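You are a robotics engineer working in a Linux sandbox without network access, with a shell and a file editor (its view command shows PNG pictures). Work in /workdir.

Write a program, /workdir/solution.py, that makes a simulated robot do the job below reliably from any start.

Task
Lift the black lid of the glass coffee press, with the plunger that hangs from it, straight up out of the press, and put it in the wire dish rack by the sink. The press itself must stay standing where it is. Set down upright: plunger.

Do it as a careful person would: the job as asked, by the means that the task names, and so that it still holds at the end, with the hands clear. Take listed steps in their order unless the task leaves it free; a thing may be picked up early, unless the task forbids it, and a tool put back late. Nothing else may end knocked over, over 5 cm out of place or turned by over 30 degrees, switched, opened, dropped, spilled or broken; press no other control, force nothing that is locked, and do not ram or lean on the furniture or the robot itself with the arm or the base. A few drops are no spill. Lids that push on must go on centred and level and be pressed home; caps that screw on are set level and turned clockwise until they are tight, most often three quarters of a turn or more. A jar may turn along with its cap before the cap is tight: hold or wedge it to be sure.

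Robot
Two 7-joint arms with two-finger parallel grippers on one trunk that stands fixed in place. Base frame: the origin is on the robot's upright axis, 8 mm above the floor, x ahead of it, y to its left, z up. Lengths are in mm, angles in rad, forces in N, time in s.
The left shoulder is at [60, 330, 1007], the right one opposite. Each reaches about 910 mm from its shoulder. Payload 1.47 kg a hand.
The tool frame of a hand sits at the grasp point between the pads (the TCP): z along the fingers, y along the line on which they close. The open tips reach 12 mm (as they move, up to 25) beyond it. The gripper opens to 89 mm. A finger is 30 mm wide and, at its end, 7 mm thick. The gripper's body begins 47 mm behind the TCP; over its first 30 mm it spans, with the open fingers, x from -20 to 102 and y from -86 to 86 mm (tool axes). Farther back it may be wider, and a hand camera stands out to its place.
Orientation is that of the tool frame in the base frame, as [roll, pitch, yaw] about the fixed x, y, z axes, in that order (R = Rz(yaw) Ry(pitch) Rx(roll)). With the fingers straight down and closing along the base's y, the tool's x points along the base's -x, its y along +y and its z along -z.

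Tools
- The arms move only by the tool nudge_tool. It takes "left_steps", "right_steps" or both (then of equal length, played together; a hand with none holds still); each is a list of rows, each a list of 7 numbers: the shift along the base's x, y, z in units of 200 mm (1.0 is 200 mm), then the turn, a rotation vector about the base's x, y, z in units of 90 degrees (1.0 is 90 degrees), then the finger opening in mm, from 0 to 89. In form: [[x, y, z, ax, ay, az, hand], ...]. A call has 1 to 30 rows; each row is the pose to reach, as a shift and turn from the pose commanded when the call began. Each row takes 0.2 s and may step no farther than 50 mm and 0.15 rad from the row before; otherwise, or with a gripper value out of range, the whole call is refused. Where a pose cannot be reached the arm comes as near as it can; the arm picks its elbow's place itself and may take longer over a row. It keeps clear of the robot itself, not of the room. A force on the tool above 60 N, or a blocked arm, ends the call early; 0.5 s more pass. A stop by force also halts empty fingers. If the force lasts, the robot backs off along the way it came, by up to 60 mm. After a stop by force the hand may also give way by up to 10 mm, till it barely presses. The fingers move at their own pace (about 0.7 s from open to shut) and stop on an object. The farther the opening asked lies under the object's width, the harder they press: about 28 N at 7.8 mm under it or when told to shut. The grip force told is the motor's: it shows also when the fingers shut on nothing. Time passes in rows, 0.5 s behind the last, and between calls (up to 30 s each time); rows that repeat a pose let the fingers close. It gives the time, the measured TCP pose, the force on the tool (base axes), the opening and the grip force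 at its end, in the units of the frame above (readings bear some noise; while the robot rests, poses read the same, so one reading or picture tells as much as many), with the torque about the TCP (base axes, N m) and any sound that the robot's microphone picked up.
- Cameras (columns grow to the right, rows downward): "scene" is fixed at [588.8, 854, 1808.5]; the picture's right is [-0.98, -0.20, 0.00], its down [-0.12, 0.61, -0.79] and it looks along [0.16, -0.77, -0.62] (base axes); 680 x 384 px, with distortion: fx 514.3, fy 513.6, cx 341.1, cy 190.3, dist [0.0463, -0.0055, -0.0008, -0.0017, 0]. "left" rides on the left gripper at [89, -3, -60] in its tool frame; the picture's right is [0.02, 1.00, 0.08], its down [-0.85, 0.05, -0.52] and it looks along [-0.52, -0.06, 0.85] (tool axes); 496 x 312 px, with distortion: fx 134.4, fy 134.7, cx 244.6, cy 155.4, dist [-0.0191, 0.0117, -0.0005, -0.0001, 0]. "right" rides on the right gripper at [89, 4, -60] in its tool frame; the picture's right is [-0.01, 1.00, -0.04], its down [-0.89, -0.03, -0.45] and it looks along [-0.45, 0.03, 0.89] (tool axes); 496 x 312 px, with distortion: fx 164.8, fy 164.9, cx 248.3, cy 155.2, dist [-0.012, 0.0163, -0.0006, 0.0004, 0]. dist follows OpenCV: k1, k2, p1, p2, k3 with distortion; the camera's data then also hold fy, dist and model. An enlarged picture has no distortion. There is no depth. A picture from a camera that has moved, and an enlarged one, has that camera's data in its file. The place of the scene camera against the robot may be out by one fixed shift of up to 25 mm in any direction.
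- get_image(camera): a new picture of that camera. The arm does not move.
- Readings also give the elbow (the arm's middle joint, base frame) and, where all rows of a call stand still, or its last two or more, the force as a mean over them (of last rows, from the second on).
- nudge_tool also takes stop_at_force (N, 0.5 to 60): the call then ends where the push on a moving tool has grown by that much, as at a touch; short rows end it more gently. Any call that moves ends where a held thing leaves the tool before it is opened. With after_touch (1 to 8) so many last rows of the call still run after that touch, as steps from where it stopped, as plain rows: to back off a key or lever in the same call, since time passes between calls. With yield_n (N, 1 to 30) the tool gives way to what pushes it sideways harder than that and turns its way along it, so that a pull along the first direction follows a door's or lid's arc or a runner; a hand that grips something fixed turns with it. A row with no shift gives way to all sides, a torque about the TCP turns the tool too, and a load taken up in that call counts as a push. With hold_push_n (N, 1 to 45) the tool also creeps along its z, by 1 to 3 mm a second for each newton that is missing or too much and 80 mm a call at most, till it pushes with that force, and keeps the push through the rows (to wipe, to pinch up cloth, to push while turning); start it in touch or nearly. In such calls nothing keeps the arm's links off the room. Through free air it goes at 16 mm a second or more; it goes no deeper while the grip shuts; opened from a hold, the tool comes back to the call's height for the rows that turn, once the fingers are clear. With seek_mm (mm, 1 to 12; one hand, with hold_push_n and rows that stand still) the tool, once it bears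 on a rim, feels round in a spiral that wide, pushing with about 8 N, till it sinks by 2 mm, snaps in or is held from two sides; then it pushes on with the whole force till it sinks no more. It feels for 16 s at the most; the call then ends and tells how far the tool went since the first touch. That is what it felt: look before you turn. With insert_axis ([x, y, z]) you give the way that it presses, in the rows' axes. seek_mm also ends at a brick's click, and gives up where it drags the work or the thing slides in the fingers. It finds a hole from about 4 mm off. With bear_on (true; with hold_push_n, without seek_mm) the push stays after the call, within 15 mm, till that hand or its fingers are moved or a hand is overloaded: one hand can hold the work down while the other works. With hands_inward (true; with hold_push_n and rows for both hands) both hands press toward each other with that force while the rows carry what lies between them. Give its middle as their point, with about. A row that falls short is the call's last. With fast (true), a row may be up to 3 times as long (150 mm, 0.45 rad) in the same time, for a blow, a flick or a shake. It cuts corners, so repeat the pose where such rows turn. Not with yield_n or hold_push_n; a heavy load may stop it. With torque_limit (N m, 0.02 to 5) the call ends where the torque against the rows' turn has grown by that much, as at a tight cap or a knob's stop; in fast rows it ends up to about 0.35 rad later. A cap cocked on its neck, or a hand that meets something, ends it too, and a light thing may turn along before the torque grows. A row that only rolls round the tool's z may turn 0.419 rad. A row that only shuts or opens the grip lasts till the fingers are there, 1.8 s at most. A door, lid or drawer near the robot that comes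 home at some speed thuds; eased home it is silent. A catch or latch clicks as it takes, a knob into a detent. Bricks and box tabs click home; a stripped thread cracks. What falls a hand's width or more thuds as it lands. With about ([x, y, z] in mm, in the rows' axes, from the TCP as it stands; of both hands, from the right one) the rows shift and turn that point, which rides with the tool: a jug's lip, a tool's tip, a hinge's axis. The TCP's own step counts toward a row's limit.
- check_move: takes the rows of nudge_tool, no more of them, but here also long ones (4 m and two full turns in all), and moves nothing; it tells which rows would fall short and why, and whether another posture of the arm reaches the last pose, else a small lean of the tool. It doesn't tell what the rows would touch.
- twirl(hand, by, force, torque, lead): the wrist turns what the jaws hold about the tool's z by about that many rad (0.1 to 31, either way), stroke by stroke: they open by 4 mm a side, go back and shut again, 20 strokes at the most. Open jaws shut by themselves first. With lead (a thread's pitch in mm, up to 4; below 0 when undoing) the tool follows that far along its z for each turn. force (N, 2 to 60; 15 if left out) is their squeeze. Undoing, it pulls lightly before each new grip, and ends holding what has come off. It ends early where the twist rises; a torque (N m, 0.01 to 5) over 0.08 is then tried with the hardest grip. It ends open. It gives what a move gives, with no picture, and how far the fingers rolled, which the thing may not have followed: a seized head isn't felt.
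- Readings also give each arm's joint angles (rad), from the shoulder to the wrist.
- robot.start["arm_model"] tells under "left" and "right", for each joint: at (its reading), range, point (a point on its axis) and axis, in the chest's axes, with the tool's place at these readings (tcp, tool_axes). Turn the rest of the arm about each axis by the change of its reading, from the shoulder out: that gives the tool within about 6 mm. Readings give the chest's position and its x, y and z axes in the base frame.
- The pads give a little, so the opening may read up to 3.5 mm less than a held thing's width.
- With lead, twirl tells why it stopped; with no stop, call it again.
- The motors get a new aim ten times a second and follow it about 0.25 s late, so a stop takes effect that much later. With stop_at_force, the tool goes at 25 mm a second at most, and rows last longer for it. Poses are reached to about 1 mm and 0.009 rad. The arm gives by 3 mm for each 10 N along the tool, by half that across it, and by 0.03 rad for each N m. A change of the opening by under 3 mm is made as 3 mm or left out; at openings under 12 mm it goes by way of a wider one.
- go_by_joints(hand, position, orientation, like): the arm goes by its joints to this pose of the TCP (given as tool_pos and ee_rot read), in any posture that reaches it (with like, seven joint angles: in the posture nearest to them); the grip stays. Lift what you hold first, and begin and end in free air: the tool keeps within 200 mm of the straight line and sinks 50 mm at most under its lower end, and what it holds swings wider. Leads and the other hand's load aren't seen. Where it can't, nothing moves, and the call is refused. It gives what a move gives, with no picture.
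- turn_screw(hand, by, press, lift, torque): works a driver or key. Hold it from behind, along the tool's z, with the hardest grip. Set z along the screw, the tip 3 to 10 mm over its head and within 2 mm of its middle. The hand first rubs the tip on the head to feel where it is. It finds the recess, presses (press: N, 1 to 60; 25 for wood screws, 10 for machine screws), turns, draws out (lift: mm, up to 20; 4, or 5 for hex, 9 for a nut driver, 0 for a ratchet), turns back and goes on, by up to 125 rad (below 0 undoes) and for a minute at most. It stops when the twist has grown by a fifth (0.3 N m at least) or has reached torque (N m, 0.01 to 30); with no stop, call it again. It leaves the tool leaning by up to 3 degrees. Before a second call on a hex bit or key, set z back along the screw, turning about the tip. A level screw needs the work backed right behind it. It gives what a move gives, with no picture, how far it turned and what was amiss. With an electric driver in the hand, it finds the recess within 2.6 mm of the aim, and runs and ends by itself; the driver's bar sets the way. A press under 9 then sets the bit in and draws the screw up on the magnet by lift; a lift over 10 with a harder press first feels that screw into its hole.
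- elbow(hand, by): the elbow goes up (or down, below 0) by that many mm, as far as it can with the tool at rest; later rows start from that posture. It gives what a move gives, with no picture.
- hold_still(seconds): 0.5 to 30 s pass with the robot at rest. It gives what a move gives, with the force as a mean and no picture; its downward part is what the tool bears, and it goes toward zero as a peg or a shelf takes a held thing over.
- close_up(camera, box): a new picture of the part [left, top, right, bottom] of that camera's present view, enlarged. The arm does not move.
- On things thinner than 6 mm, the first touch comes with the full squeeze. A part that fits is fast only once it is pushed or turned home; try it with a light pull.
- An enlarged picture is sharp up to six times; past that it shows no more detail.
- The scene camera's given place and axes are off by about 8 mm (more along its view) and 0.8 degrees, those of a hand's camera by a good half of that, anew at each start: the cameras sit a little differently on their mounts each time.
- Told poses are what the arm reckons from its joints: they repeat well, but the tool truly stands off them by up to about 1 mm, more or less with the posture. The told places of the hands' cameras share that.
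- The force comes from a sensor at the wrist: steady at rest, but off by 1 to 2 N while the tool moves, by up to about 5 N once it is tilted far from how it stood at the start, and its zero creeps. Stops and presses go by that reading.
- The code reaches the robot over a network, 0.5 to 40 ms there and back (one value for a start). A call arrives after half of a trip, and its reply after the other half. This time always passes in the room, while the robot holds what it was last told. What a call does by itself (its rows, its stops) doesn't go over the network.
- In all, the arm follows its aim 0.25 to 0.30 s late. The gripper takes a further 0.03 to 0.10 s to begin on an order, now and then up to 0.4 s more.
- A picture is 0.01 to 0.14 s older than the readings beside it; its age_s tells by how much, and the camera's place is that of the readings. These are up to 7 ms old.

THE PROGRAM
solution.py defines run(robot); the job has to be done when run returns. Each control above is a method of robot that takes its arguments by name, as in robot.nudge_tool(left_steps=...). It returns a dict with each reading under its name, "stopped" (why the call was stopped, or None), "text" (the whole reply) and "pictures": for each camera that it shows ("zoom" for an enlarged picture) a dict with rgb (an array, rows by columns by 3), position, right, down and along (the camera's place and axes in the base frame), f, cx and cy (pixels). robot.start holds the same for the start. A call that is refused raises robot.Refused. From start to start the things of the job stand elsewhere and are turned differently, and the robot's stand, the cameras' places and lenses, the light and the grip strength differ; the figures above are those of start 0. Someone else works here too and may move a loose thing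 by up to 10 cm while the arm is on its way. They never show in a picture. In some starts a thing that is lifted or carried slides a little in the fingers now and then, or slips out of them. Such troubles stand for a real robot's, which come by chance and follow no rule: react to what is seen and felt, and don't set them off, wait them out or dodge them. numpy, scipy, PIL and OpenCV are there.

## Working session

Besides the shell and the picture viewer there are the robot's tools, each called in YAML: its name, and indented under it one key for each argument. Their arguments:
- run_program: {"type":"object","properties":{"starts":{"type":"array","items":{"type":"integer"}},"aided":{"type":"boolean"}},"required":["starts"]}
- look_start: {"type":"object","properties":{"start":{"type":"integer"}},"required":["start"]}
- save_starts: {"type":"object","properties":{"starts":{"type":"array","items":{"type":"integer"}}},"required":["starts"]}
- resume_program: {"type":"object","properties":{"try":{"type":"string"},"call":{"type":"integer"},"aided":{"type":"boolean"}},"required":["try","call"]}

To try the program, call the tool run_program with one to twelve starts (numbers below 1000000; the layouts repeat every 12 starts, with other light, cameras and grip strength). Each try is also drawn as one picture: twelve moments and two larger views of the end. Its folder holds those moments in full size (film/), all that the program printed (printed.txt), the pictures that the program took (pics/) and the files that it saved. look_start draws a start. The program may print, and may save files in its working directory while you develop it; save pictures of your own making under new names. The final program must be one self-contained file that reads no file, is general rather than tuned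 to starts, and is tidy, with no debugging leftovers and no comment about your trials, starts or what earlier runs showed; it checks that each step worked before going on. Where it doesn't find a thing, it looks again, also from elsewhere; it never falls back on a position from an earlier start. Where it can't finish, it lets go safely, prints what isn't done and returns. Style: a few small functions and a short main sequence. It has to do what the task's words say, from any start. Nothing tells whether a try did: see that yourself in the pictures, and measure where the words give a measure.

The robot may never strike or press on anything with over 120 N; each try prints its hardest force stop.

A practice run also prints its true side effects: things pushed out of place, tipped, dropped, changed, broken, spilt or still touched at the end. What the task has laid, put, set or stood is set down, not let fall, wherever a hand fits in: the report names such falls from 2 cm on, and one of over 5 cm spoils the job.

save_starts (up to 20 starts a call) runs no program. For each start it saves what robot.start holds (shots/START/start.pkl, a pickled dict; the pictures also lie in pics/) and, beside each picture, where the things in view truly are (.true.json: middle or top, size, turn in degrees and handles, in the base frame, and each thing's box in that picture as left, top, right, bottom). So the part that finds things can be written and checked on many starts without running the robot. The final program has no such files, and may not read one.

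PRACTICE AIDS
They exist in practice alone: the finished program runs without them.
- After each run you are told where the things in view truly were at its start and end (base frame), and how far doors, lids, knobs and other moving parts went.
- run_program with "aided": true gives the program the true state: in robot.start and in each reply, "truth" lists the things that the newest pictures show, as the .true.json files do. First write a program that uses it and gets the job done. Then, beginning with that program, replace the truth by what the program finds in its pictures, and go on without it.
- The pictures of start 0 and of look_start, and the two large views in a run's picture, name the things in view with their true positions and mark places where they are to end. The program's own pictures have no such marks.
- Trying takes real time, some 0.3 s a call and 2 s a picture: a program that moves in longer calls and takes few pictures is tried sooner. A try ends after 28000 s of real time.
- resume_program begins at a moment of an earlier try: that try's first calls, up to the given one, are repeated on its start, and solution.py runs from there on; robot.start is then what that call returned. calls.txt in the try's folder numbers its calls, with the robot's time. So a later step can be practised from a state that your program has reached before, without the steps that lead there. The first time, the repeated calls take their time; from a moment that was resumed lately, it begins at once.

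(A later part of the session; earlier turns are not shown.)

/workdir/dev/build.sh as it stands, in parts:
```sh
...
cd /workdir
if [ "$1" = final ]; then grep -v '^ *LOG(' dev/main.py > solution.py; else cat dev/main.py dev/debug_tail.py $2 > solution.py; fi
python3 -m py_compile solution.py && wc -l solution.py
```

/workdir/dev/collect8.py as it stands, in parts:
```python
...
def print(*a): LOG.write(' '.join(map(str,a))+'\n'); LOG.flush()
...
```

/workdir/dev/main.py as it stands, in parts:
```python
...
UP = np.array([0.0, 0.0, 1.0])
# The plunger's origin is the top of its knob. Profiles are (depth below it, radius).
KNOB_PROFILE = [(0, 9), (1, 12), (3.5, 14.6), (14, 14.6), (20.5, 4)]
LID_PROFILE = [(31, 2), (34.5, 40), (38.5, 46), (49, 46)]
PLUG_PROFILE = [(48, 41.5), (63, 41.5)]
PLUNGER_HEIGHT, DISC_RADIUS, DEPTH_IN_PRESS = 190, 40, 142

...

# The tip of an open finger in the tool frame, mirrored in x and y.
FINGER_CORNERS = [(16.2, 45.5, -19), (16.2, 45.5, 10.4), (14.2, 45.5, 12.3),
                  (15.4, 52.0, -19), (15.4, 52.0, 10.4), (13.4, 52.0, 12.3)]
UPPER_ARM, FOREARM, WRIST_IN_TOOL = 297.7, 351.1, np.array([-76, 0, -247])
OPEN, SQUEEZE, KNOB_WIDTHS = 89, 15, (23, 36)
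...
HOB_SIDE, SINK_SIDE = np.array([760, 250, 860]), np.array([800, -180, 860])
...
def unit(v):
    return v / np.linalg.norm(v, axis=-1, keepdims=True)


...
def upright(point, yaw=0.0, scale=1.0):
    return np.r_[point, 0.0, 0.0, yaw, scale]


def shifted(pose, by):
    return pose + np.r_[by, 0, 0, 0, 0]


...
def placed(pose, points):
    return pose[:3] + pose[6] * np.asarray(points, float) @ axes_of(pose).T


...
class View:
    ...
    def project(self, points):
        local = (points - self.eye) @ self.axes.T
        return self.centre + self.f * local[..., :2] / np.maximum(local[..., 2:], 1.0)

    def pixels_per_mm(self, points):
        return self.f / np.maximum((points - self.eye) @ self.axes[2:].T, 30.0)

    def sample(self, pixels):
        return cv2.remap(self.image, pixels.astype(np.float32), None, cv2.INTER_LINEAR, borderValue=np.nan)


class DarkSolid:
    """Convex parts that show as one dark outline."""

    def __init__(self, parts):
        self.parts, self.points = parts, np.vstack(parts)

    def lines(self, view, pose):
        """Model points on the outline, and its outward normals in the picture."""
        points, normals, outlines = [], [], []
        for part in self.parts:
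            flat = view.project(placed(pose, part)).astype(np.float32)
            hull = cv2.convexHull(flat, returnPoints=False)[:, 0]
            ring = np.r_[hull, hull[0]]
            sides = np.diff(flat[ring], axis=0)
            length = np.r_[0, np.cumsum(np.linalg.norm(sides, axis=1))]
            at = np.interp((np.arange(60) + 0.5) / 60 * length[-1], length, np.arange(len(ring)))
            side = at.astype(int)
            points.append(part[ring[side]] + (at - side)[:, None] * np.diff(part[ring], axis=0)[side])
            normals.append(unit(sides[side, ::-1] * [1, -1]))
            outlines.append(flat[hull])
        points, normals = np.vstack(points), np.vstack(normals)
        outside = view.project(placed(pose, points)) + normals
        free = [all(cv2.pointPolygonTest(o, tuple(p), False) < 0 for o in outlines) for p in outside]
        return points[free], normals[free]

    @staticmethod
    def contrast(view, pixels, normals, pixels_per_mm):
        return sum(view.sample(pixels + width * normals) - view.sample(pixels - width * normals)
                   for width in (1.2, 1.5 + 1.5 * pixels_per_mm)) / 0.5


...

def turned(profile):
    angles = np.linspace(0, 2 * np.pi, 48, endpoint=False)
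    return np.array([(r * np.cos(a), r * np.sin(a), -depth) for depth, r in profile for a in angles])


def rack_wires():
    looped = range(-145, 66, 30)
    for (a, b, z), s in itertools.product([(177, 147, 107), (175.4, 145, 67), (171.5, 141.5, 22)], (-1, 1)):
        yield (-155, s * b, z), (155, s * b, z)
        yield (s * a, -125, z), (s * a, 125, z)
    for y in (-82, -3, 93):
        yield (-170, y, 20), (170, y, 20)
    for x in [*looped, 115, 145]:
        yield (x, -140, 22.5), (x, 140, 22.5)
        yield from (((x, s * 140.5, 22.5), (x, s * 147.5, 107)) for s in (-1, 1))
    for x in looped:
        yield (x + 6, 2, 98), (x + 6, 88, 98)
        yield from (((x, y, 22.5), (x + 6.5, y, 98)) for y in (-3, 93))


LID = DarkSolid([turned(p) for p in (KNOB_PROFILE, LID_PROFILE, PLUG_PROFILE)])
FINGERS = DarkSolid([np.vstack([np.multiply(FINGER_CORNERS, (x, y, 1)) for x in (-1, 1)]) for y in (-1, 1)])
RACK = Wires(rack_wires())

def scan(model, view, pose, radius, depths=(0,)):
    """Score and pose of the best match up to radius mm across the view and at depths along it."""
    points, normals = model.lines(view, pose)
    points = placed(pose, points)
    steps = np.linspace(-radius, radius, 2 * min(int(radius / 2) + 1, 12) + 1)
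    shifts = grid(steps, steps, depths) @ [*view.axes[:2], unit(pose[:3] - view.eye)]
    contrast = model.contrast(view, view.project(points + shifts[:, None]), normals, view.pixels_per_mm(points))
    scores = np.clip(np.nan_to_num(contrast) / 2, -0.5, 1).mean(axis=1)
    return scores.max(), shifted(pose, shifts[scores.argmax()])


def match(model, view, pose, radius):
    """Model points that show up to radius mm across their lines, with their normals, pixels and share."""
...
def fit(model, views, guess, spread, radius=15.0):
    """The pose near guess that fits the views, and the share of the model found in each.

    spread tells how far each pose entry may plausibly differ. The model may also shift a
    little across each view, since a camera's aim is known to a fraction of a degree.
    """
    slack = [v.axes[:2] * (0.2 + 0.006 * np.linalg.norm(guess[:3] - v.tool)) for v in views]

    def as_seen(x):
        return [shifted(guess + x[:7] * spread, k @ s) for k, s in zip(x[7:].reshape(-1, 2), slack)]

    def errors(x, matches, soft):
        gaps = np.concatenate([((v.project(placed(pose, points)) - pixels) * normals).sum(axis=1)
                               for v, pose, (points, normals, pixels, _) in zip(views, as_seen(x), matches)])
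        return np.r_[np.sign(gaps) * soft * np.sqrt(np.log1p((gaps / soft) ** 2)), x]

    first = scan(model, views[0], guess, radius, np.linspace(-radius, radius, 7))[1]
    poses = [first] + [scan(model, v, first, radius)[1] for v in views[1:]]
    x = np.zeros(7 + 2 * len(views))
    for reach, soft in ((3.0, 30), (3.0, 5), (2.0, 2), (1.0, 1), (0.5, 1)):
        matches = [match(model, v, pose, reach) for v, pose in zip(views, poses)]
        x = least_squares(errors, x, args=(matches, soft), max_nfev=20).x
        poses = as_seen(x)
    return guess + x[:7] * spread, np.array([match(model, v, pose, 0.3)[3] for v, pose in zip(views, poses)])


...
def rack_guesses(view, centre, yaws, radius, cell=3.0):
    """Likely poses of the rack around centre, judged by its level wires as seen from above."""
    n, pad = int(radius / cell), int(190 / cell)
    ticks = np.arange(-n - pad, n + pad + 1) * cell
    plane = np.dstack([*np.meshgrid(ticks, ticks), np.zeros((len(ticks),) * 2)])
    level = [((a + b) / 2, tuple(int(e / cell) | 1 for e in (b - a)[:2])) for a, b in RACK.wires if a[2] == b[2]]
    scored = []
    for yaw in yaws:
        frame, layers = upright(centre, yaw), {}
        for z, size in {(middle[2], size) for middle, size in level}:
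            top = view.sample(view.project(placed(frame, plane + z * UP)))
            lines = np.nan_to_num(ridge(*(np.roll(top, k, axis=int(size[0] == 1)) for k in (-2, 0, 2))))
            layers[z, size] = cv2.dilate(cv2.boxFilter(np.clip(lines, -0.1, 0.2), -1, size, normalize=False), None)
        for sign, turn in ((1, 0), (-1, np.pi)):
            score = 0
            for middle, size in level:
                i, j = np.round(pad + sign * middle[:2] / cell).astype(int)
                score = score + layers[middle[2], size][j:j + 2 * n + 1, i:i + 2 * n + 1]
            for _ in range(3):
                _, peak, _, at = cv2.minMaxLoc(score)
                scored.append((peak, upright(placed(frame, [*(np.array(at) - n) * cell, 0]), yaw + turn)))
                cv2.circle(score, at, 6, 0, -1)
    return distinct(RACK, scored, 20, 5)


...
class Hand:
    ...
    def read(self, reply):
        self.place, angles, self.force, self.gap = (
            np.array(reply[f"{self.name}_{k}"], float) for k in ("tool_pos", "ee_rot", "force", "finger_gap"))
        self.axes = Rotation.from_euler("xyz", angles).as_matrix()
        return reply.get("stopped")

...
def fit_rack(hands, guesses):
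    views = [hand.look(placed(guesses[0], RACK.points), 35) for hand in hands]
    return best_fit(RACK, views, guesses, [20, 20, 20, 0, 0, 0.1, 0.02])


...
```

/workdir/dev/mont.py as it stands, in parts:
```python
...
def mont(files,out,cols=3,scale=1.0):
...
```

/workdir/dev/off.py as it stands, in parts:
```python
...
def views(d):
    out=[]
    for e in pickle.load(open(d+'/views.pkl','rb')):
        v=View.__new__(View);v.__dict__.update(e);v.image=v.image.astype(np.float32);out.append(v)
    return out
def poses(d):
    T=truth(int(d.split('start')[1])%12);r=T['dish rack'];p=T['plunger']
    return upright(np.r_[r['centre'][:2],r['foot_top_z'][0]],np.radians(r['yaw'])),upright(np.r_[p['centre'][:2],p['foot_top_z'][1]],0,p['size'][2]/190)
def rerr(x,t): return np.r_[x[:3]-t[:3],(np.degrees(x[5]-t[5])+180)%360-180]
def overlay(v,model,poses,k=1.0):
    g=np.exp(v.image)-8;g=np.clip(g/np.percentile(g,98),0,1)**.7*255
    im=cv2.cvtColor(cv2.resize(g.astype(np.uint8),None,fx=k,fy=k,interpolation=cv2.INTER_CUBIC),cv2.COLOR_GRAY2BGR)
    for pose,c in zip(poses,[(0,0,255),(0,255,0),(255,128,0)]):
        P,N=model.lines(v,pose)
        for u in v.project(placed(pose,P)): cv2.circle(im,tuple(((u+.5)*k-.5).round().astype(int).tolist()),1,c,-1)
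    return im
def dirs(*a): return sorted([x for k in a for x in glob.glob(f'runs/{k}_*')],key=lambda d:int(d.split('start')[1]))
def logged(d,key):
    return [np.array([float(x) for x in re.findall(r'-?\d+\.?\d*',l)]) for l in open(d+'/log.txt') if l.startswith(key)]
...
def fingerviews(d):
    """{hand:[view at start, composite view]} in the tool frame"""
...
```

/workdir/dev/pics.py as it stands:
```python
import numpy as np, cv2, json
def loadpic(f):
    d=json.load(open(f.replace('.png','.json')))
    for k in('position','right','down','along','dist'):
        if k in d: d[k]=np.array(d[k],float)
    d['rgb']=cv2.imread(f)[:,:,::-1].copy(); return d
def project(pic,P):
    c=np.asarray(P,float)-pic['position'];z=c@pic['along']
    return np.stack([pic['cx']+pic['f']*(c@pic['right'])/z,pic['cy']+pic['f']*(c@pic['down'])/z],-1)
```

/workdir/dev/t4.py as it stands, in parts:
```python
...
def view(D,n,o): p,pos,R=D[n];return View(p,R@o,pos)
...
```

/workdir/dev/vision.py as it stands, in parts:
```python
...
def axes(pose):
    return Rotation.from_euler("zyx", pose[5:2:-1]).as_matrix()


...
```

View /workdir/dev/m1.png

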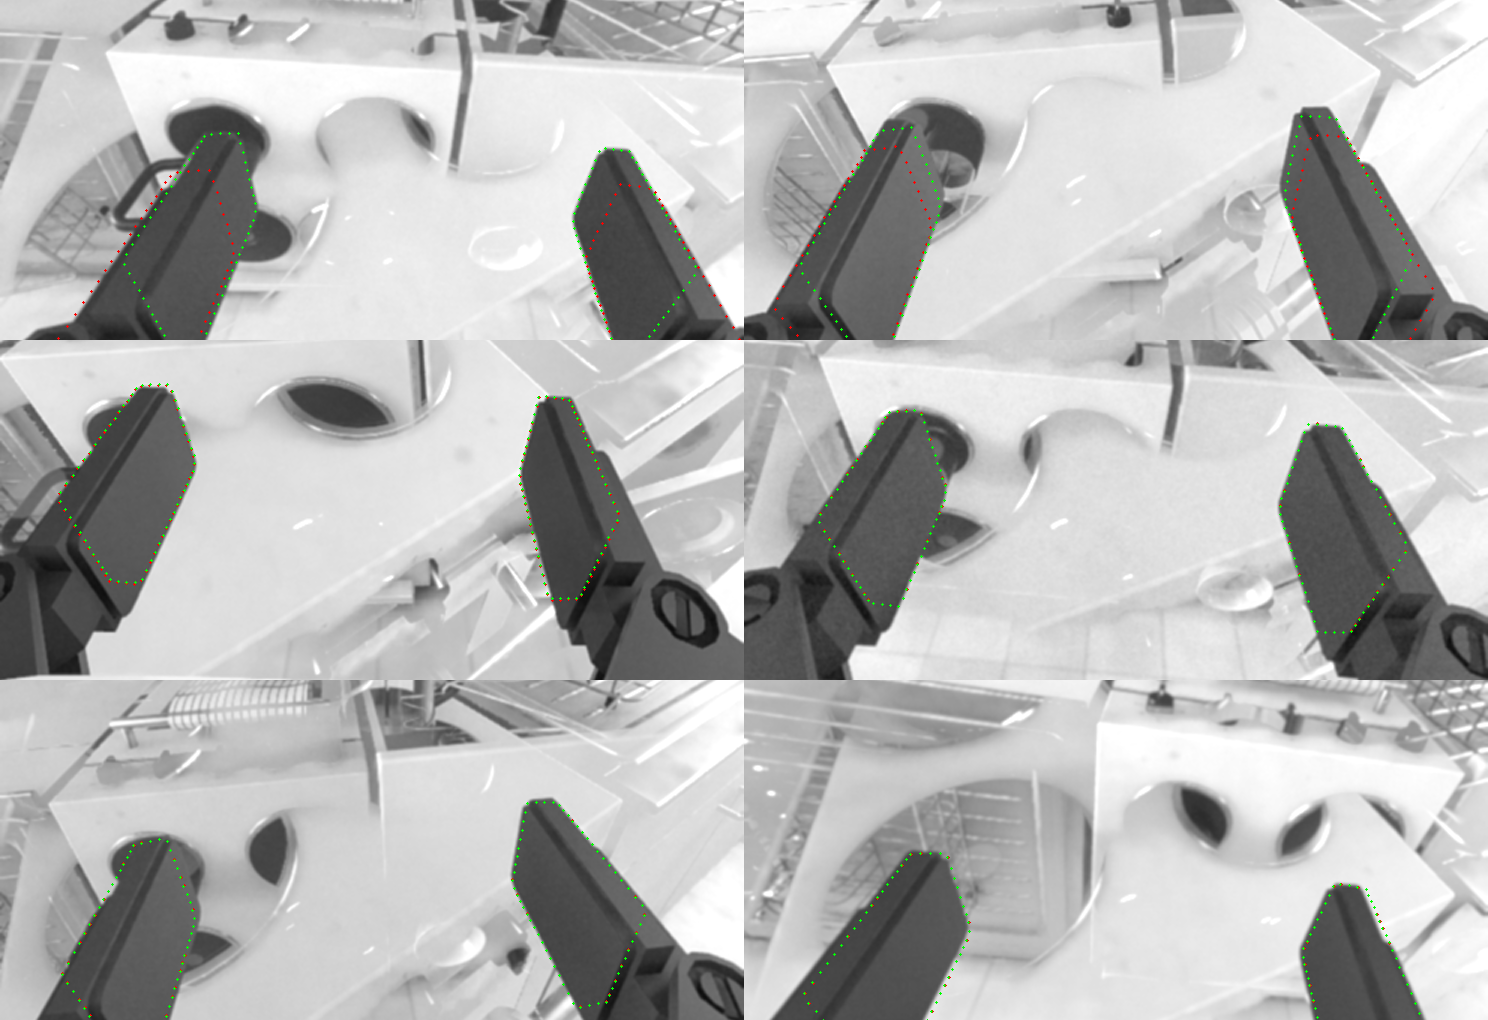

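```bash
cd /workdir; python3 - <<'EOF'
s=open('dev/main.py').read()
a=s.index('# The tip of an open finger');b=s.index('UPPER_ARM, FOREARM')
s=s[:a]+'''# The outline of an open finger's tip as the hand's camera sees it, in the tool frame.
FINGER_OUTLINE = [(-16.2, 45.5, -15), (-16.2, 45.5, 12.3), (14.2, 45.5, 12.3), (15.4, 52, 10.4), (15.4, 52, -3)]
'''+s[b:]
a=s.index('class DarkSolid');b=s.index('    def lines(self, view, pose):\n        """Model points on the outline')
s=s[:a]+'''def edge_contrast(view, pixels, normals, pixels_per_mm):
    """How much brighter the picture gets along the normals; 1 is a clear edge."""
    return sum(view.sample(pixels + width * normals) - view.sample(pixels - width * normals)
               for width in (1.2, 1.5 + 1.5 * pixels_per_mm)) / 0.5


def wire_contrast(view, pixels, normals, pixels_per_mm):
    """How much the pixels differ from both of their sides; 1 is a clear wire."""
    width = np.maximum(1.8, 3.2 * pixels_per_mm)
    return ridge(*(view.sample(pixels + k * width * normals) for k in (-1, 0, 1))) / 0.08


def ridge(left, middle, right):
    return np.abs(2 * middle - left - right) - np.abs(left - right)


class DarkSolid:
    """A model of convex parts that show as one dark outline."""

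    def __init__(self, parts):
        self.parts, self.points, self.contrast = parts, np.vstack(parts), edge_contrast

'''+s[b:]
a=s.index('\n    @staticmethod');b=s.index('def turned(')
s=s[:a]+'''

class Segments:
    """A model of straight edges or wires."""

    def __init__(self, ends, spacing, contrast):
        self.ends, self.contrast = np.array(list(ends), float), contrast
        rows = [np.linspace(a, b, int(np.linalg.norm(b - a) / spacing) + 1)[1:-1] for a, b in self.ends]
        self.points = np.vstack(rows)
        self.tangents = np.vstack([np.gradient(row, axis=0) for row in rows])

    def lines(self, view, pose):
        """Model points on the segments, and their normals in the picture."""
        here, ahead = (view.project(placed(pose, p)) for p in (self.points, self.points + self.tangents))
        return self.points, unit((ahead - here)[:, ::-1] * [1, -1])


'''+s[b:]
s=s.replace('''def rack_wires():''','''def finger_edges():
    for outline in (FINGER_OUTLINE, np.multiply(FINGER_OUTLINE[::-1], (1, -1, 1))):
        yield from zip(outline, outline[1:])


def rack_wires():''')
a=s.index('FINGERS = DarkSolid');b=s.index('def scan(')
s=s[:a]+'''FINGERS = Segments(finger_edges(), 1, edge_contrast)
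RACK = Segments(rack_wires(), 14, wire_contrast)


'''+s[b:]
s=s.replace('RACK.wires','RACK.ends')
open('dev/main.py','w').write(s)
EOF
cat >> dev/off.py <<'EOF'
def calib(v): return fit(FINGERS,[v],upright(np.zeros(3)),[6,6,6,0,0,0,0],18)
def recal(d):
    V=views(d);F=fingerviews(d);C={h:calib(F[h][1])[0][:3] for h in F}
    for v in V:
        f=F[v.name][1];v.R=v.axes.T@f.axes;v.eye=v.tool+v.R@(f.eye-C[v.name])
    return V
EOF
cat > dev/t16.py <<'EOF'
from off import *
E=[];O=[]
for d in dirs('009','010'):
    F=fingerviews(d);out=[]
    for h in F:
        (a,sa),(b,sb)=[calib(v) for v in F[h]];out+=[b[:3],round(np.abs(a-b).max(),1),np.r_[sa,sb]*100];O.append(b[:3])
    V=recal(d);r,p=poses(d);x,sh=fit(LID,[V[6],V[4],V[5]],upright(p[:3],0,1.03),[20,20,20,0,0,0,.04],8)
    e=np.r_[(x-p)[:3]@V[6].R,(x-p)[6]*100];E.append(e)
    print(d[-2:],*out,e)
print(np.mean(E,0),np.std(E,0),np.mean(O,0),np.std(O,0))
EOF
python3 dev/t16.py | tr -s ' '
```

```text
36 [ 4.3 -1.3 -2.9] 0.1 [75. 77.1] [-2.9 -6.5 0.6] 0.1 [86.8 98.6] [ 3.1 1.4 -4.7 -1.4]
37 [-4.2 1. 1.9] 0.2 [75. 72.9] [ 4.3 -3.6 -3.6] 0.1 [83.2 97.1] [ 1.1 -1.3 -1.7 -0.3]
38 [-0. -3.3 4.4] 0.1 [84.7 95.8] [ 6.6 -0.6 -11.8] 0.1 [72.2 97.9] [ 0.5 -0.4 0.2 -0.4]
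39 [-0.5 -5.3 3.6] 0.5 [93.1 93.8] [ 2.1 -2.8 -2.8] 0.0 [96.5 97.2] [ 1. -1.8 -6. -2.1]
40 [ 2.7 -2.8 3.9] 0.1 [72.2 70.1] [ 0.6 -4.4 -2.5] 0.2 [70.1 96.5] [ 0.6 -0.4 -2.4 0. ]
41 [-0.9 -2. 2.1] 0.1 [74.3 75. ] [ 6.4 -3.2 -4.5] 0.0 [93.8 98.6] [ 0.3 0.5 -2. -1.9]
42 [-2.6 6.6 -0.7] 0.1 [68.8 72.9] [ 3.8 -4. -9.2] 0.1 [90.3 98.6] [ 1.4 1.3 -1.1 -1.7]
43 [0.8 0.6 4.8] 12.4 [47.9 89.6] [-2.8 0.4 -3. ] 0.1 [77.8 97.2] [ 3.2 1.6 -5. -2.6]
44 [ 1.8 -0.7 1.9] 0.0 [75. 75.] [-4.1 -0.9 -3. ] 0.2 [74.3 93.1] [ 0.6 -1.2 -5.4 -2.3]
45 [ 1.1 -3.6 -8.8] 0.1 [88.9 97.2] [ 9.8 2.1 -11.1] 0.3 [62.5 93.1] [ 3.1 0.5 -5.5 -2.9]
46 [-4.1 0.2 -2.8] 0.0 [97.2 93.1] [ 7.6 -2.1 -7. ] 0.1 [75. 95.8] [ 1.5 -1.3 0.8 -1.3]
47 [ 3.1 -1.1 -6.9] 0.1 [88.2 96.5] [-5. -0. 1.8] 0.1 [89.6 96.5] [ 2.9 0.3 -8.5 -3.9]
48 [ 1. 2.3 -1.3] 0.1 [90.3 89.6] [-0.6 -2.2 2.2] 8.1 [59.7 97.9] [ 0.8 -0. -0.1 1.3]
49 [ 2. 0.1 -3.5] 0.0 [62.5 66. ] [-4.3 -3.4 2.9] 0.1 [84. 97.9] [ 1.2 -1. -3.1 -0.3]
[ 1.5 -0.1 -3.2 -1.4] [1. 1.1 2.6 1.3] [ 0.9 -1.5 -2. ] [3.9 2.6 4.6]
```

```bash
cd /workdir; cat > dev/t17.py <<'EOF'
from off import *
import copy
A=[]
for d in dirs('009','010'):
    V=recal(d);r,p=poses(d);out=[]
    for h,items in(('left',[(2,RACK,r),(4,LID,p)]),('right',[(1,RACK,r),(5,LID,p)])):
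        if V[6].name==h: items.append((6,LID,p))
        M=[];sizes=[]
        for i,m,t in items:
            x,_=fit(m,[V[i]],t,[200,200,200,.05,.05,.05*(m is RACK),0]);P,N,U,_=match(m,V[i],x,.5);M.append((V[i],placed(t,P),N,U))
            sizes.append(100*(np.linalg.norm(x[:3]-V[i].eye)/np.linalg.norm(t[:3]-V[i].eye)-1))
        def e(x):
            g=[]
            for v,W,N,U in M:
                w=copy.copy(v);Q=Rotation.from_rotvec(np.radians(x[:3])).as_matrix();w.axes=Q@v.axes
                w.eye=v.tool+w.axes.T@v.axes@(v.eye-v.tool)
                g.append(((w.project(W)-U)*N).sum(1)/v.pixels_per_mm(W)[:,0])
            return np.concatenate(g)
        s=least_squares(e,np.zeros(3),loss='soft_l1');out+=[s.x,round(np.median(np.abs(s.fun)),1),np.array(sizes)];A.append(s.x)
    print(d[-2:],*out)
print(np.mean(A,0).round(2).tolist(),np.std(A,0).round(2).tolist())
EOF
python3 dev/t17.py | tr -s ' '
```

```text
36 [0.4 0. 0.3] 0.8 [ 0.2 -0.1 -0.6] [-0.3 -0. -0.3] 0.7 [0.1 1.2]
37 [ 0.4 -0.1 -0.1] 0.8 [-0. 0.6] [ 0.1 -0.2 -0.2] 0.6 [ 0.4 0.6 -0.3]
38 [-0.2 -0.2 0.1] 0.7 [-0.1 0.4] [ 0.1 -0.1 0.1] 0.7 [-0.6 -0. 1.5]
39 [-0.5 -0.5 -0.1] 0.5 [ 0.3 0. -0.1] [ 0.4 -0.4 0.3] 0.6 [-0. 2.2]
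40 [-0.1 0.2 0.3] 0.7 [ 0. -0.2 0.6] [ 0.2 0.4 -0.2] 0.7 [-0. 0.4]
41 [ 0.2 -0.1 -0. ] 0.5 [-0.3 -0.5 0.5] [-0.4 0.1 0.6] 1.1 [0.4 1.8]
42 [ 0.6 0.1 -0.1] 0.9 [-0.4 0. 0.3] [-0.3 0.2 0.9] 0.8 [-0.1 0.5]
43 [0.6 0. 0.4] 0.6 [-0.5 0.2 7.7] [ 0.3 -0. 0.1] 0.7 [-0. 1.3]
44 [-0.4 -0.3 0. ] 0.6 [-0. 0.5 0.5] [ 0.1 -0.1 -0.3] 0.6 [-0. 2.1]
45 [-0.1 0.1 -0.3] 0.9 [-0.1 0.1 -0.6] [0.3 0.3 0.3] 0.7 [0. 1.3]
46 [-0. -0.3 0.2] 0.7 [-0.2 -0.5 -0.2] [-0.2 -0.9 0.8] 0.6 [0.3 1.2]
47 [0.1 0.1 0.2] 0.6 [0.1 0.1 2.2] [-0.1 -0.7 -0.3] 0.5 [0.2 3.7]
48 [ 0.1 -0.1 0. ] 0.7 [ 0.1 -0.3 -0.1] [-0. -0.2 0.2] 0.7 [0.1 0.4]
49 [0.2 0.1 0.8] 0.7 [0.3 0.3] [ 0.2 -0.2 -0.4] 0.7 [ 0.2 0.1 -1.9]
[0.06, -0.1, 0.12] [0.29, 0.27, 0.34]
```

```bash
cd /workdir; python3 - <<'EOF'
s=open('dev/main.py').read()
s=s.replace('''slack = [v.axes[:2] * (0.2 + 0.006 * np.linalg.norm(guess[:3] - v.tool)) for v in views]''','''slack = np.array([[0.6 + 0.006 * np.linalg.norm(guess[:3] - v.tool)] for v in views])''')
s=s.replace('''[shifted(guess + x[:7] * spread, k @ s) for k, s in zip(x[7:].reshape(-1, 2), slack)]''','''[shifted(guess + x[:7] * spread, by) for by in x[7:].reshape(-1, 3) * slack]''')
s=s.replace("7 + 2 * len(views)","7 + 3 * len(views)").replace("little across each view","little for each view")
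s=s.replace("0.1, 0.02])","0.1, 0.005])")
open('dev/main.py','w').write(s)
EOF
cat > dev/t18.py <<'EOF'
from off import *
from multiprocessing import Pool
def one(d):
    V=recal(d);r,p=poses(d);E=[];sp=[20,20,20,0,0,0,.03]
    for idx in([6,4,5],[4,5]):
        x,sh=fit(LID,[V[i] for i in idx],upright(p[:3]+[3,2,-2],0,1.03),sp,8);E.append(np.r_[(x-p)[:3]@V[6].R,(x-p)[6]*100])
    G=rack_guesses(V[0],SINK_SIDE,np.radians(np.arange(0,180,2)),230)
    R=[fit(RACK,V[1:3],g,[20,20,20,0,0,.1,.005]) for g in G];x=max(R,key=lambda f:f[1].sum())[0];E.append(rerr(x,r))
    y,sh=fit(RACK,V[10:12],x,[20,20,20,0,0,.1,.005]);E.append(rerr(y,r))
    print(d[-2:],*E,sh*100,' '.join(('*' if np.abs(rerr(x,r)).max()<10 else '')+'%d/%d'%tuple(np.array(sh)*100) for x,sh in R),flush=True)
    return E
cv2.setNumThreads(1)
with Pool(2) as P: E=P.map(one,dirs(*sys.argv[1:]))
print(np.mean(E,0),np.std(E,0))
EOF
export OMP_NUM_THREADS=1 OPENBLAS_NUM_THREADS=1; python3 dev/t18.py 009 010 | tr -s ' '
```

```text
38 [ 0.3 -0.4 0.4 -0.2] [-0.3 -1.8 0.6 -0.4] [ 0.1 -0. 0.1 0.6] [ 1.1 -0.2 -0.6 0.5] [64.3 56.3] 60/50 52/48 *70/58 50/45 55/45
36 [ 2.4 1.3 -3.4 -0.6] [ 1.2 0.2 -4.5 -0.7] [-2.1 0.8 -0.5 0.4] [ 0.1 -1.6 -0.6 0.6] [70.5 52. ] *74/71 50/56 *61/72 61/65 44/49
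39 [ 1. -2.1 -5.8 -1.9] [ 0. -3.4 -5.2 -1.9] [ 1.7 2. -0.2 0.1] [-0.9 5.6 0.9 -0.1] [74.7 48.5] *80/82 59/67 53/57 49/47 41/44
37 [ 1.2 -1.7 -2. -0.7] [ 2. -5.3 -1.4 -1.2] [ 0.2 2.6 1.8 -0.2] [ 0.1 -3.2 3.9 -0.3] [60.7 38. ] *77/59 65/55 60/51 50/49 54/48
40 [-0.8 -0.3 2.7 -0.6] [-0.1 1.9 -1. 0.1] [-0. -2.3 0. -0.4] [ 0.6 1.1 0.1 -0.4] [73.6 31.8] *79/74 *80/74 57/56 66/63 57/54
42 [ 1.4 1.4 -0. -1.3] [ 3.6 1.1 3.2 -1. ] [ 0.6 1.1 1.7 -0.5] [ 2.3 -0.6 -2.4 -0.9] [75.2 34.7] *73/60 60/56 59/51 55/47 63/55
41 [-0.2 -0. -0.9 -0.8] [ 1.2 -2.1 -3.4 -0.8] [-0.1 -0.8 -1.8 0.3] [ 1.5 -0.8 -0.2 0.4] [74. 53.8] *75/83 50/61 53/50 66/74 44/63
43 [ 2.4 0.7 -1.3 -2.1] [ 3.1 4.2 3. -0.3] [-0.3 1. 2.8 -0.2] [ 1.2 -1.2 2.1 -0. ] [80.7 43.2] *82/76 57/63 69/68 67/61 *81/75
44 [-0. -1.4 -3.8 -1.5] [-1.2 -3.4 -3.4 -1.7] [ 0.2 0.6 -1.1 0.4] [-1.5 -0.1 0.2 0.6] [68.3 45. ] *73/75 65/59 68/56 58/58 50/44
46 [ 0.3 -1.9 4.9 -1.4] [ 2. -3.9 -6.9 -1.5] [-2.2 4.8 -1.7 -0. ] [-0.2 2.8 -1.9 -0.2] [70.9 55.3] 64/67 *72/75 60/57 55/51 58/59
45 [ 2.5 0.7 -3.4 -2. ] [ 1.8 -0.5 1.2 -2. ] [ 1.1 -0.5 2.2 0.2] [ 1.2 -0.3 5.1 -0.1] [71.5 41.8] *70/68 58/60 49/53 51/50 49/55
47 [ 2.4 -0. -7.9 -3.6] [ 0.7 -3.2 -11.7 -3.6] [-4.8 3.5 1.2 0.3] [-4.2 -1.8 2.7 0.7] [71.4 40.2] *75/78 55/59 62/67 62/69 46/57
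48 [ 1. -0. -0.4 1.2] [ 1.8 0.4 -0.3 1.2] [-0.8 1.1 0.5 0.3] [-0.9 -1. 0.8 0.2] [74.5 39.8] *79/72 66/64 66/62 55/53 56/54
49 [ 0.8 -0.9 -2.6 0.1] [-0.4 -0.7 -3.5 0.2] [-3.5 0.9 0.5 -0.5] [-2.1 -0.8 -0.3 -1. ] [66.6 53.4] *74/61 60/51 57/51 45/39 40/36
[[ 1. -0.3 -1.7 -1.1]
 [ 1.1 -1.2 -2.4 -1. ]
 [-0.7 1.1 0.4 0.1]
 [-0.1 -0.2 0.7 -0. ]] [[1.1 1.1 3.2 1.1]
 [1.3 2.5 3.9 1.1]
 [1.7 1.7 1.4 0.4]
 [1.6 2.1 2. 0.5]]
```

```bash
cd /workdir; cat > dev/t14.py <<'EOF'
from off import *
ims=[];REC=[];m0=main.match
def m1(model,v,pose,r):
    o=m0(model,v,pose,r)
    if r==0.3 and model is LID: REC.append((v,pose,o[2]))
    return o
main.match=m1
for s in(47,46,39):
    d=f'runs/010_start{s}';V=recal(d);r,p=poses(d)
    fit(LID,[V[i] for i in(6,4,5)],upright(p[:3]+[3,2,-2],0,1.03),[20,20,20,0,0,0,.03],8)
for v,pose,U in REC:
    im=overlay(v,LID,[pose])
    for u in U: cv2.circle(im,tuple(u.round().astype(int).tolist()),1,(0,255,0),-1)
    ims.append(im)
mont(ims,'dev/m1.png',3)
EOF
python3 dev/t14.py
```

```text
(no output)
```

View /workdir/dev/m1.png

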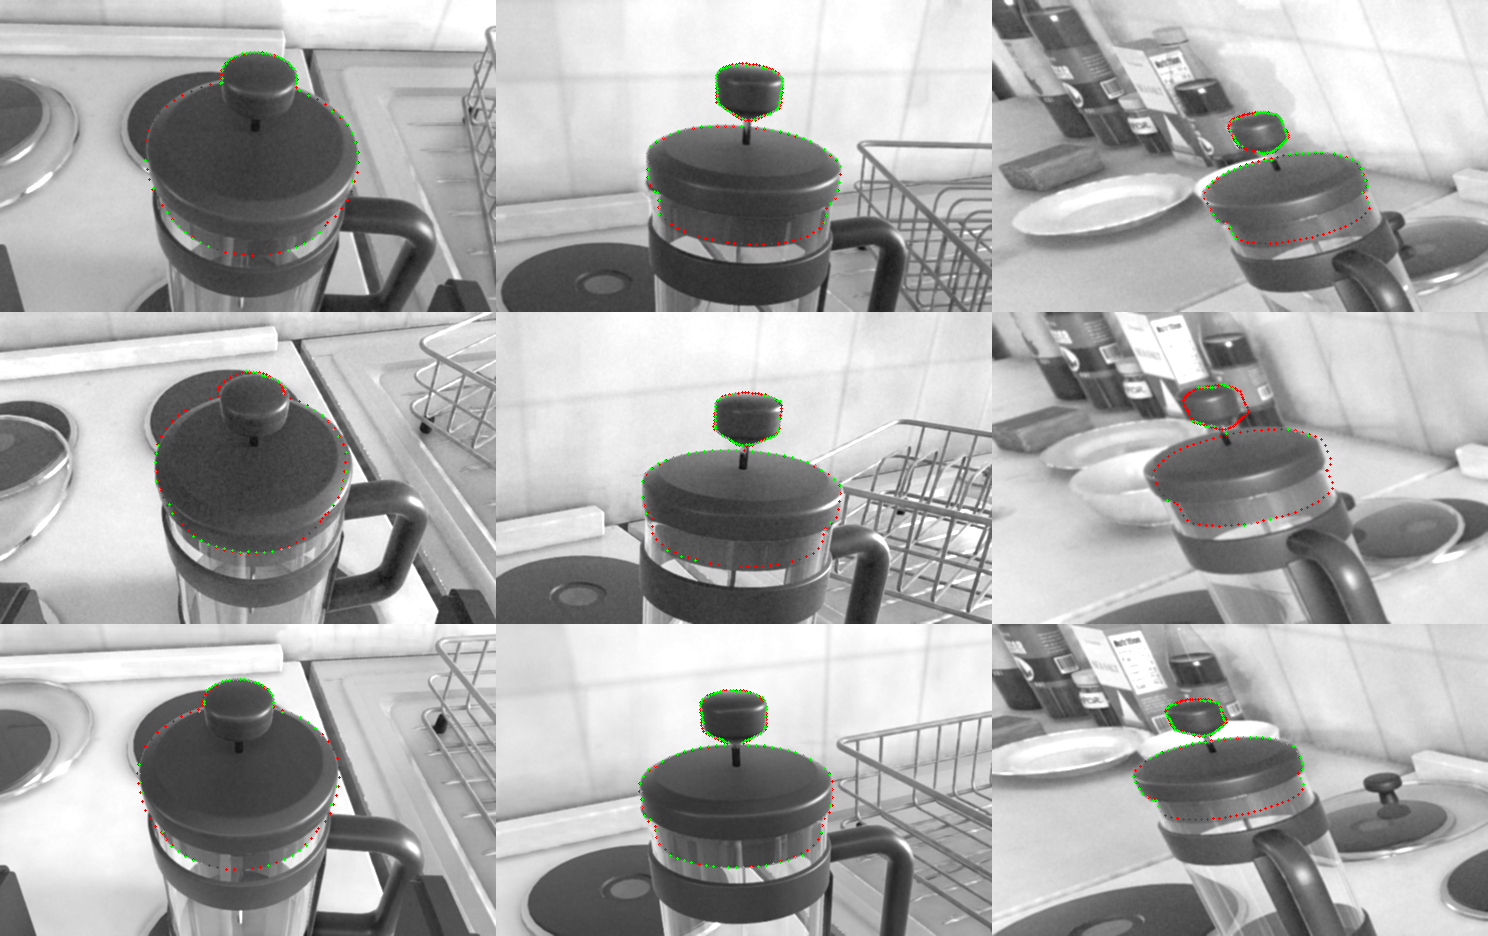

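```bash
cd /workdir; cat > dev/t19.py <<'EOF'
from off import *
def model(q): return DarkSolid([turned(p) for p in([(q[0],q[1]),(q[2],q[3]),(q[4],q[5]),(q[6],q[5]),(q[7],4)],[(31,2),(q[8],q[9]),(q[10],q[11]),(q[12],q[11])],[(48,q[13]),(q[14],q[13])])])
q0=np.array([0,9,1,12,3.5,14.6,14,20.5,34.5,40,38.5,46,49,41.5,63]);q=q0.copy()
C=[]
for d in dirs('009','010'):
    V=recal(d);r,p=poses(d)
    for i in(4,5,6):
        v=V[i];x=scan(LID,v,p,14)[1];ray=unit(p[:3]-v.eye);a=unit(np.cross(ray,UP));B=np.array([a,np.cross(ray,a)])
        C.append([v,p,B,B@(x-p)[:3]])
def res(M,v,pose,U):
    H=[cv2.convexHull(v.project(placed(pose,part)).astype(np.float32)) for part in M.parts]
    return np.array([max(cv2.pointPolygonTest(h,tuple(u),True) for h in H) for u in U])
for it,rad in enumerate((2.5,1.5,1,1,1)):
    M=model(q);Us=[]
    for c in C:
        v,p,B,o=c;U=match(M,v,shifted(p,o@B),rad)[2];Us.append(U)
        c[3]=least_squares(lambda o:res(M,v,shifted(p,(o-100)@B),U),o+100,loss='cauchy',diff_step=1e-3,max_nfev=10).x-100
    s=least_squares(lambda q:np.r_[np.concatenate([res(m,v,shifted(p,o@B),U) for m in[model(q-100)] for (v,p,B,o),U in zip(C,Us)]),q-100-q0],q+100,loss='cauchy',diff_step=1e-3,max_nfev=8)
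    q=s.x-100;print(q,np.median(np.abs(s.fun)).round(3),len(s.fun),flush=True)
EOF
timeout 500 python3 dev/t19.py | tr -s ' '
```

```text
[ 1.9 9.1 3.1 14.4 2.2 13.6 14.7 19.2 33.9 39. 37.8 45.5 48.6 41.1 64. ] 0.635 4124
[ 1.9 9.1 3.2 14.4 2.1 13.6 14.6 19.7 33.8 39.1 37.8 45.4 48.5 41.1 64. ] 0.501 4046
[ 1.5 9. 3.4 14.5 2.1 13.5 14.6 19.7 33.8 39. 37.8 45.4 48.5 41.2 63.9] 0.48 3933
[ 1.5 9. 3.5 14.5 2.1 13.5 14.6 19.7 33.8 39. 37.7 45.4 48.4 41.3 63.9] 0.473 3919
[ 1.4 9. 3.6 14.5 2.1 13.5 14.6 19.7 33.8 39. 37.7 45.4 48.4 41.3 63.9] 0.483 3913
```

```bash
cd /workdir; python3 - <<'EOF'
s=open('dev/main.py').read()
a=s.index('KNOB_PROFILE =');b=s.index('PLUNGER_HEIGHT,')
s=s[:a]+'''KNOB_PROFILE = [(0.8, 5), (2.1, 13.3), (3.6, 14.4), (14.3, 14), (19.7, 4)]
LID_PROFILE = [(31, 2), (33.8, 39), (37.7, 45.4), (48.4, 45.4)]
PLUG_PROFILE = [(48, 41.3), (64, 41.3)]
'''+s[b:]
open('dev/main.py','w').write(s)
EOF
cat > dev/t20.py <<'EOF'
from off import *
A=[]
for d in dirs(*sys.argv[1:]):
    V=recal(d);r,p=poses(d);E=[];sp=[20,20,20,0,0,0,.03];S=[]
    x0,sh=fit(LID,V[4:6],upright(logged(d,'lid')[0][:3]),[20,20,20,.03,.03,0,.05],35);S+=[sh*100]
    E.append(np.r_[(x0-p)[:3]@V[6].R,(x0-p)[6]*100])
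    for idx,rad in(([6,4,5],10),([4,5,6],12)):
        x,sh=fit(LID,[V[i] for i in idx],upright(x0[:3],0,1.03),sp,rad);E.append(np.r_[(x-p)[:3]@V[6].R,(x-p)[6]*100])
    print(d[-2:],*E,*S,sh*100);A.append(E)
print(np.mean(A,0),np.std(A,0))
EOF
python3 dev/t20.py 009 010 | tr -s ' '
```

```text
36 [ 1.2 1. -3.6 -1.1] [ 2.6 1.6 -3.2 -1. ] [ 2.5 1.6 -3.1 -1. ] [80.5 83.6] [80.5 83.6 64.8]
37 [ 1. -0.7 -0.1 -0.7] [ 1. -0.7 -1.6 -0.6] [ 1. -0.7 -1.6 -0.6] [82.2 75. ] [82.9 75. 57.1]
38 [-0.3 -0.4 0.4 -0.2] [ 1.1 0.1 -1.6 0.1] [ 1.2 0.1 -1.7 0.1] [82.8 74.8] [82. 74.2 59.8]
39 [ 0. -1.8 -1.8 -0.6] [ 0.2 -1.7 -2.8 -0.7] [ 0.2 -1.7 -2.8 -0.7] [93. 80.5] [94.5 79.7 69. ]
40 [-0.5 1.4 -1.2 -0.6] [ 0.8 -0.3 -2.5 -0.6] [ 0.8 -0.3 -2.5 -0.6] [82.9 65.6] [83.7 66.4 65.5]
41 [ 1.1 -0.1 0.4 -0. ] [-1.1 0.3 1.8 0.1] [-1.1 0.3 1.7 0. ] [89. 75.2] [87.4 74.4 61.2]
42 [4. 0.4 1.6 0.5] [2.4 1.3 0.5 0.5] [4.3 0.6 3.3 0.7] [78.7 74.2] [78.7 73.4 37.3]
43 [ 3.1 1.5 -1.5 -0.5] [ 2.3 0.8 -1.3 -0.3] [ 2.4 0.8 -1.3 -0.3] [85. 87.6] [86.6 87.6 48.8]
44 [-1.2 -0.5 0.3 -0.7] [-0.5 -0.6 -1.3 -0.6] [-0.4 -0.6 -1.3 -0.7] [89.8 86.7] [89. 86.7 65.5]
45 [2.1 0.1 1.8 0.2] [ 1.5 0.7 -0.5 -0. ] [ 1.5 0.7 -0.5 -0. ] [85.2 86.7] [85.9 85.9 50.6]
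46 [ 1.7 -1.6 -2.7 -0.7] [ 2.2 -0.9 -2.6 -0.7] [ 2.2 -0.9 -2.7 -0.7] [86. 68.8] [84.4 70.3 47.6]
47 [ 0.8 -0.6 -6.2 -1.9] [ 1.6 0.4 -4.1 -1.7] [ 1.6 0.4 -4.1 -1.7] [92.2 78.9] [91.4 79.7 61.4]
48 [ 1.5 -0. -0.9 -0.3] [ 1.5 0. -1.6 -0.2] [ 1.5 -0. -1.6 -0.2] [82.9 77.3] [84.5 77.3 57.5]
49 [-0.7 -0.8 -3.7 -0.8] [ 1.2 -1.1 -3.2 -0.6] [ 1.1 -1.1 -3.2 -0.7] [89.8 78.9] [89.1 78.9 61.6]
[[ 1. -0.1 -1.2 -0.5]
 [ 1.2 0. -1.7 -0.5]
 [ 1.3 -0.1 -1.5 -0.4]] [[1.4 1. 2.2 0.6]
 [1. 0.9 1.5 0.5]
 [1.3 0.9 1.9 0.5]]
```

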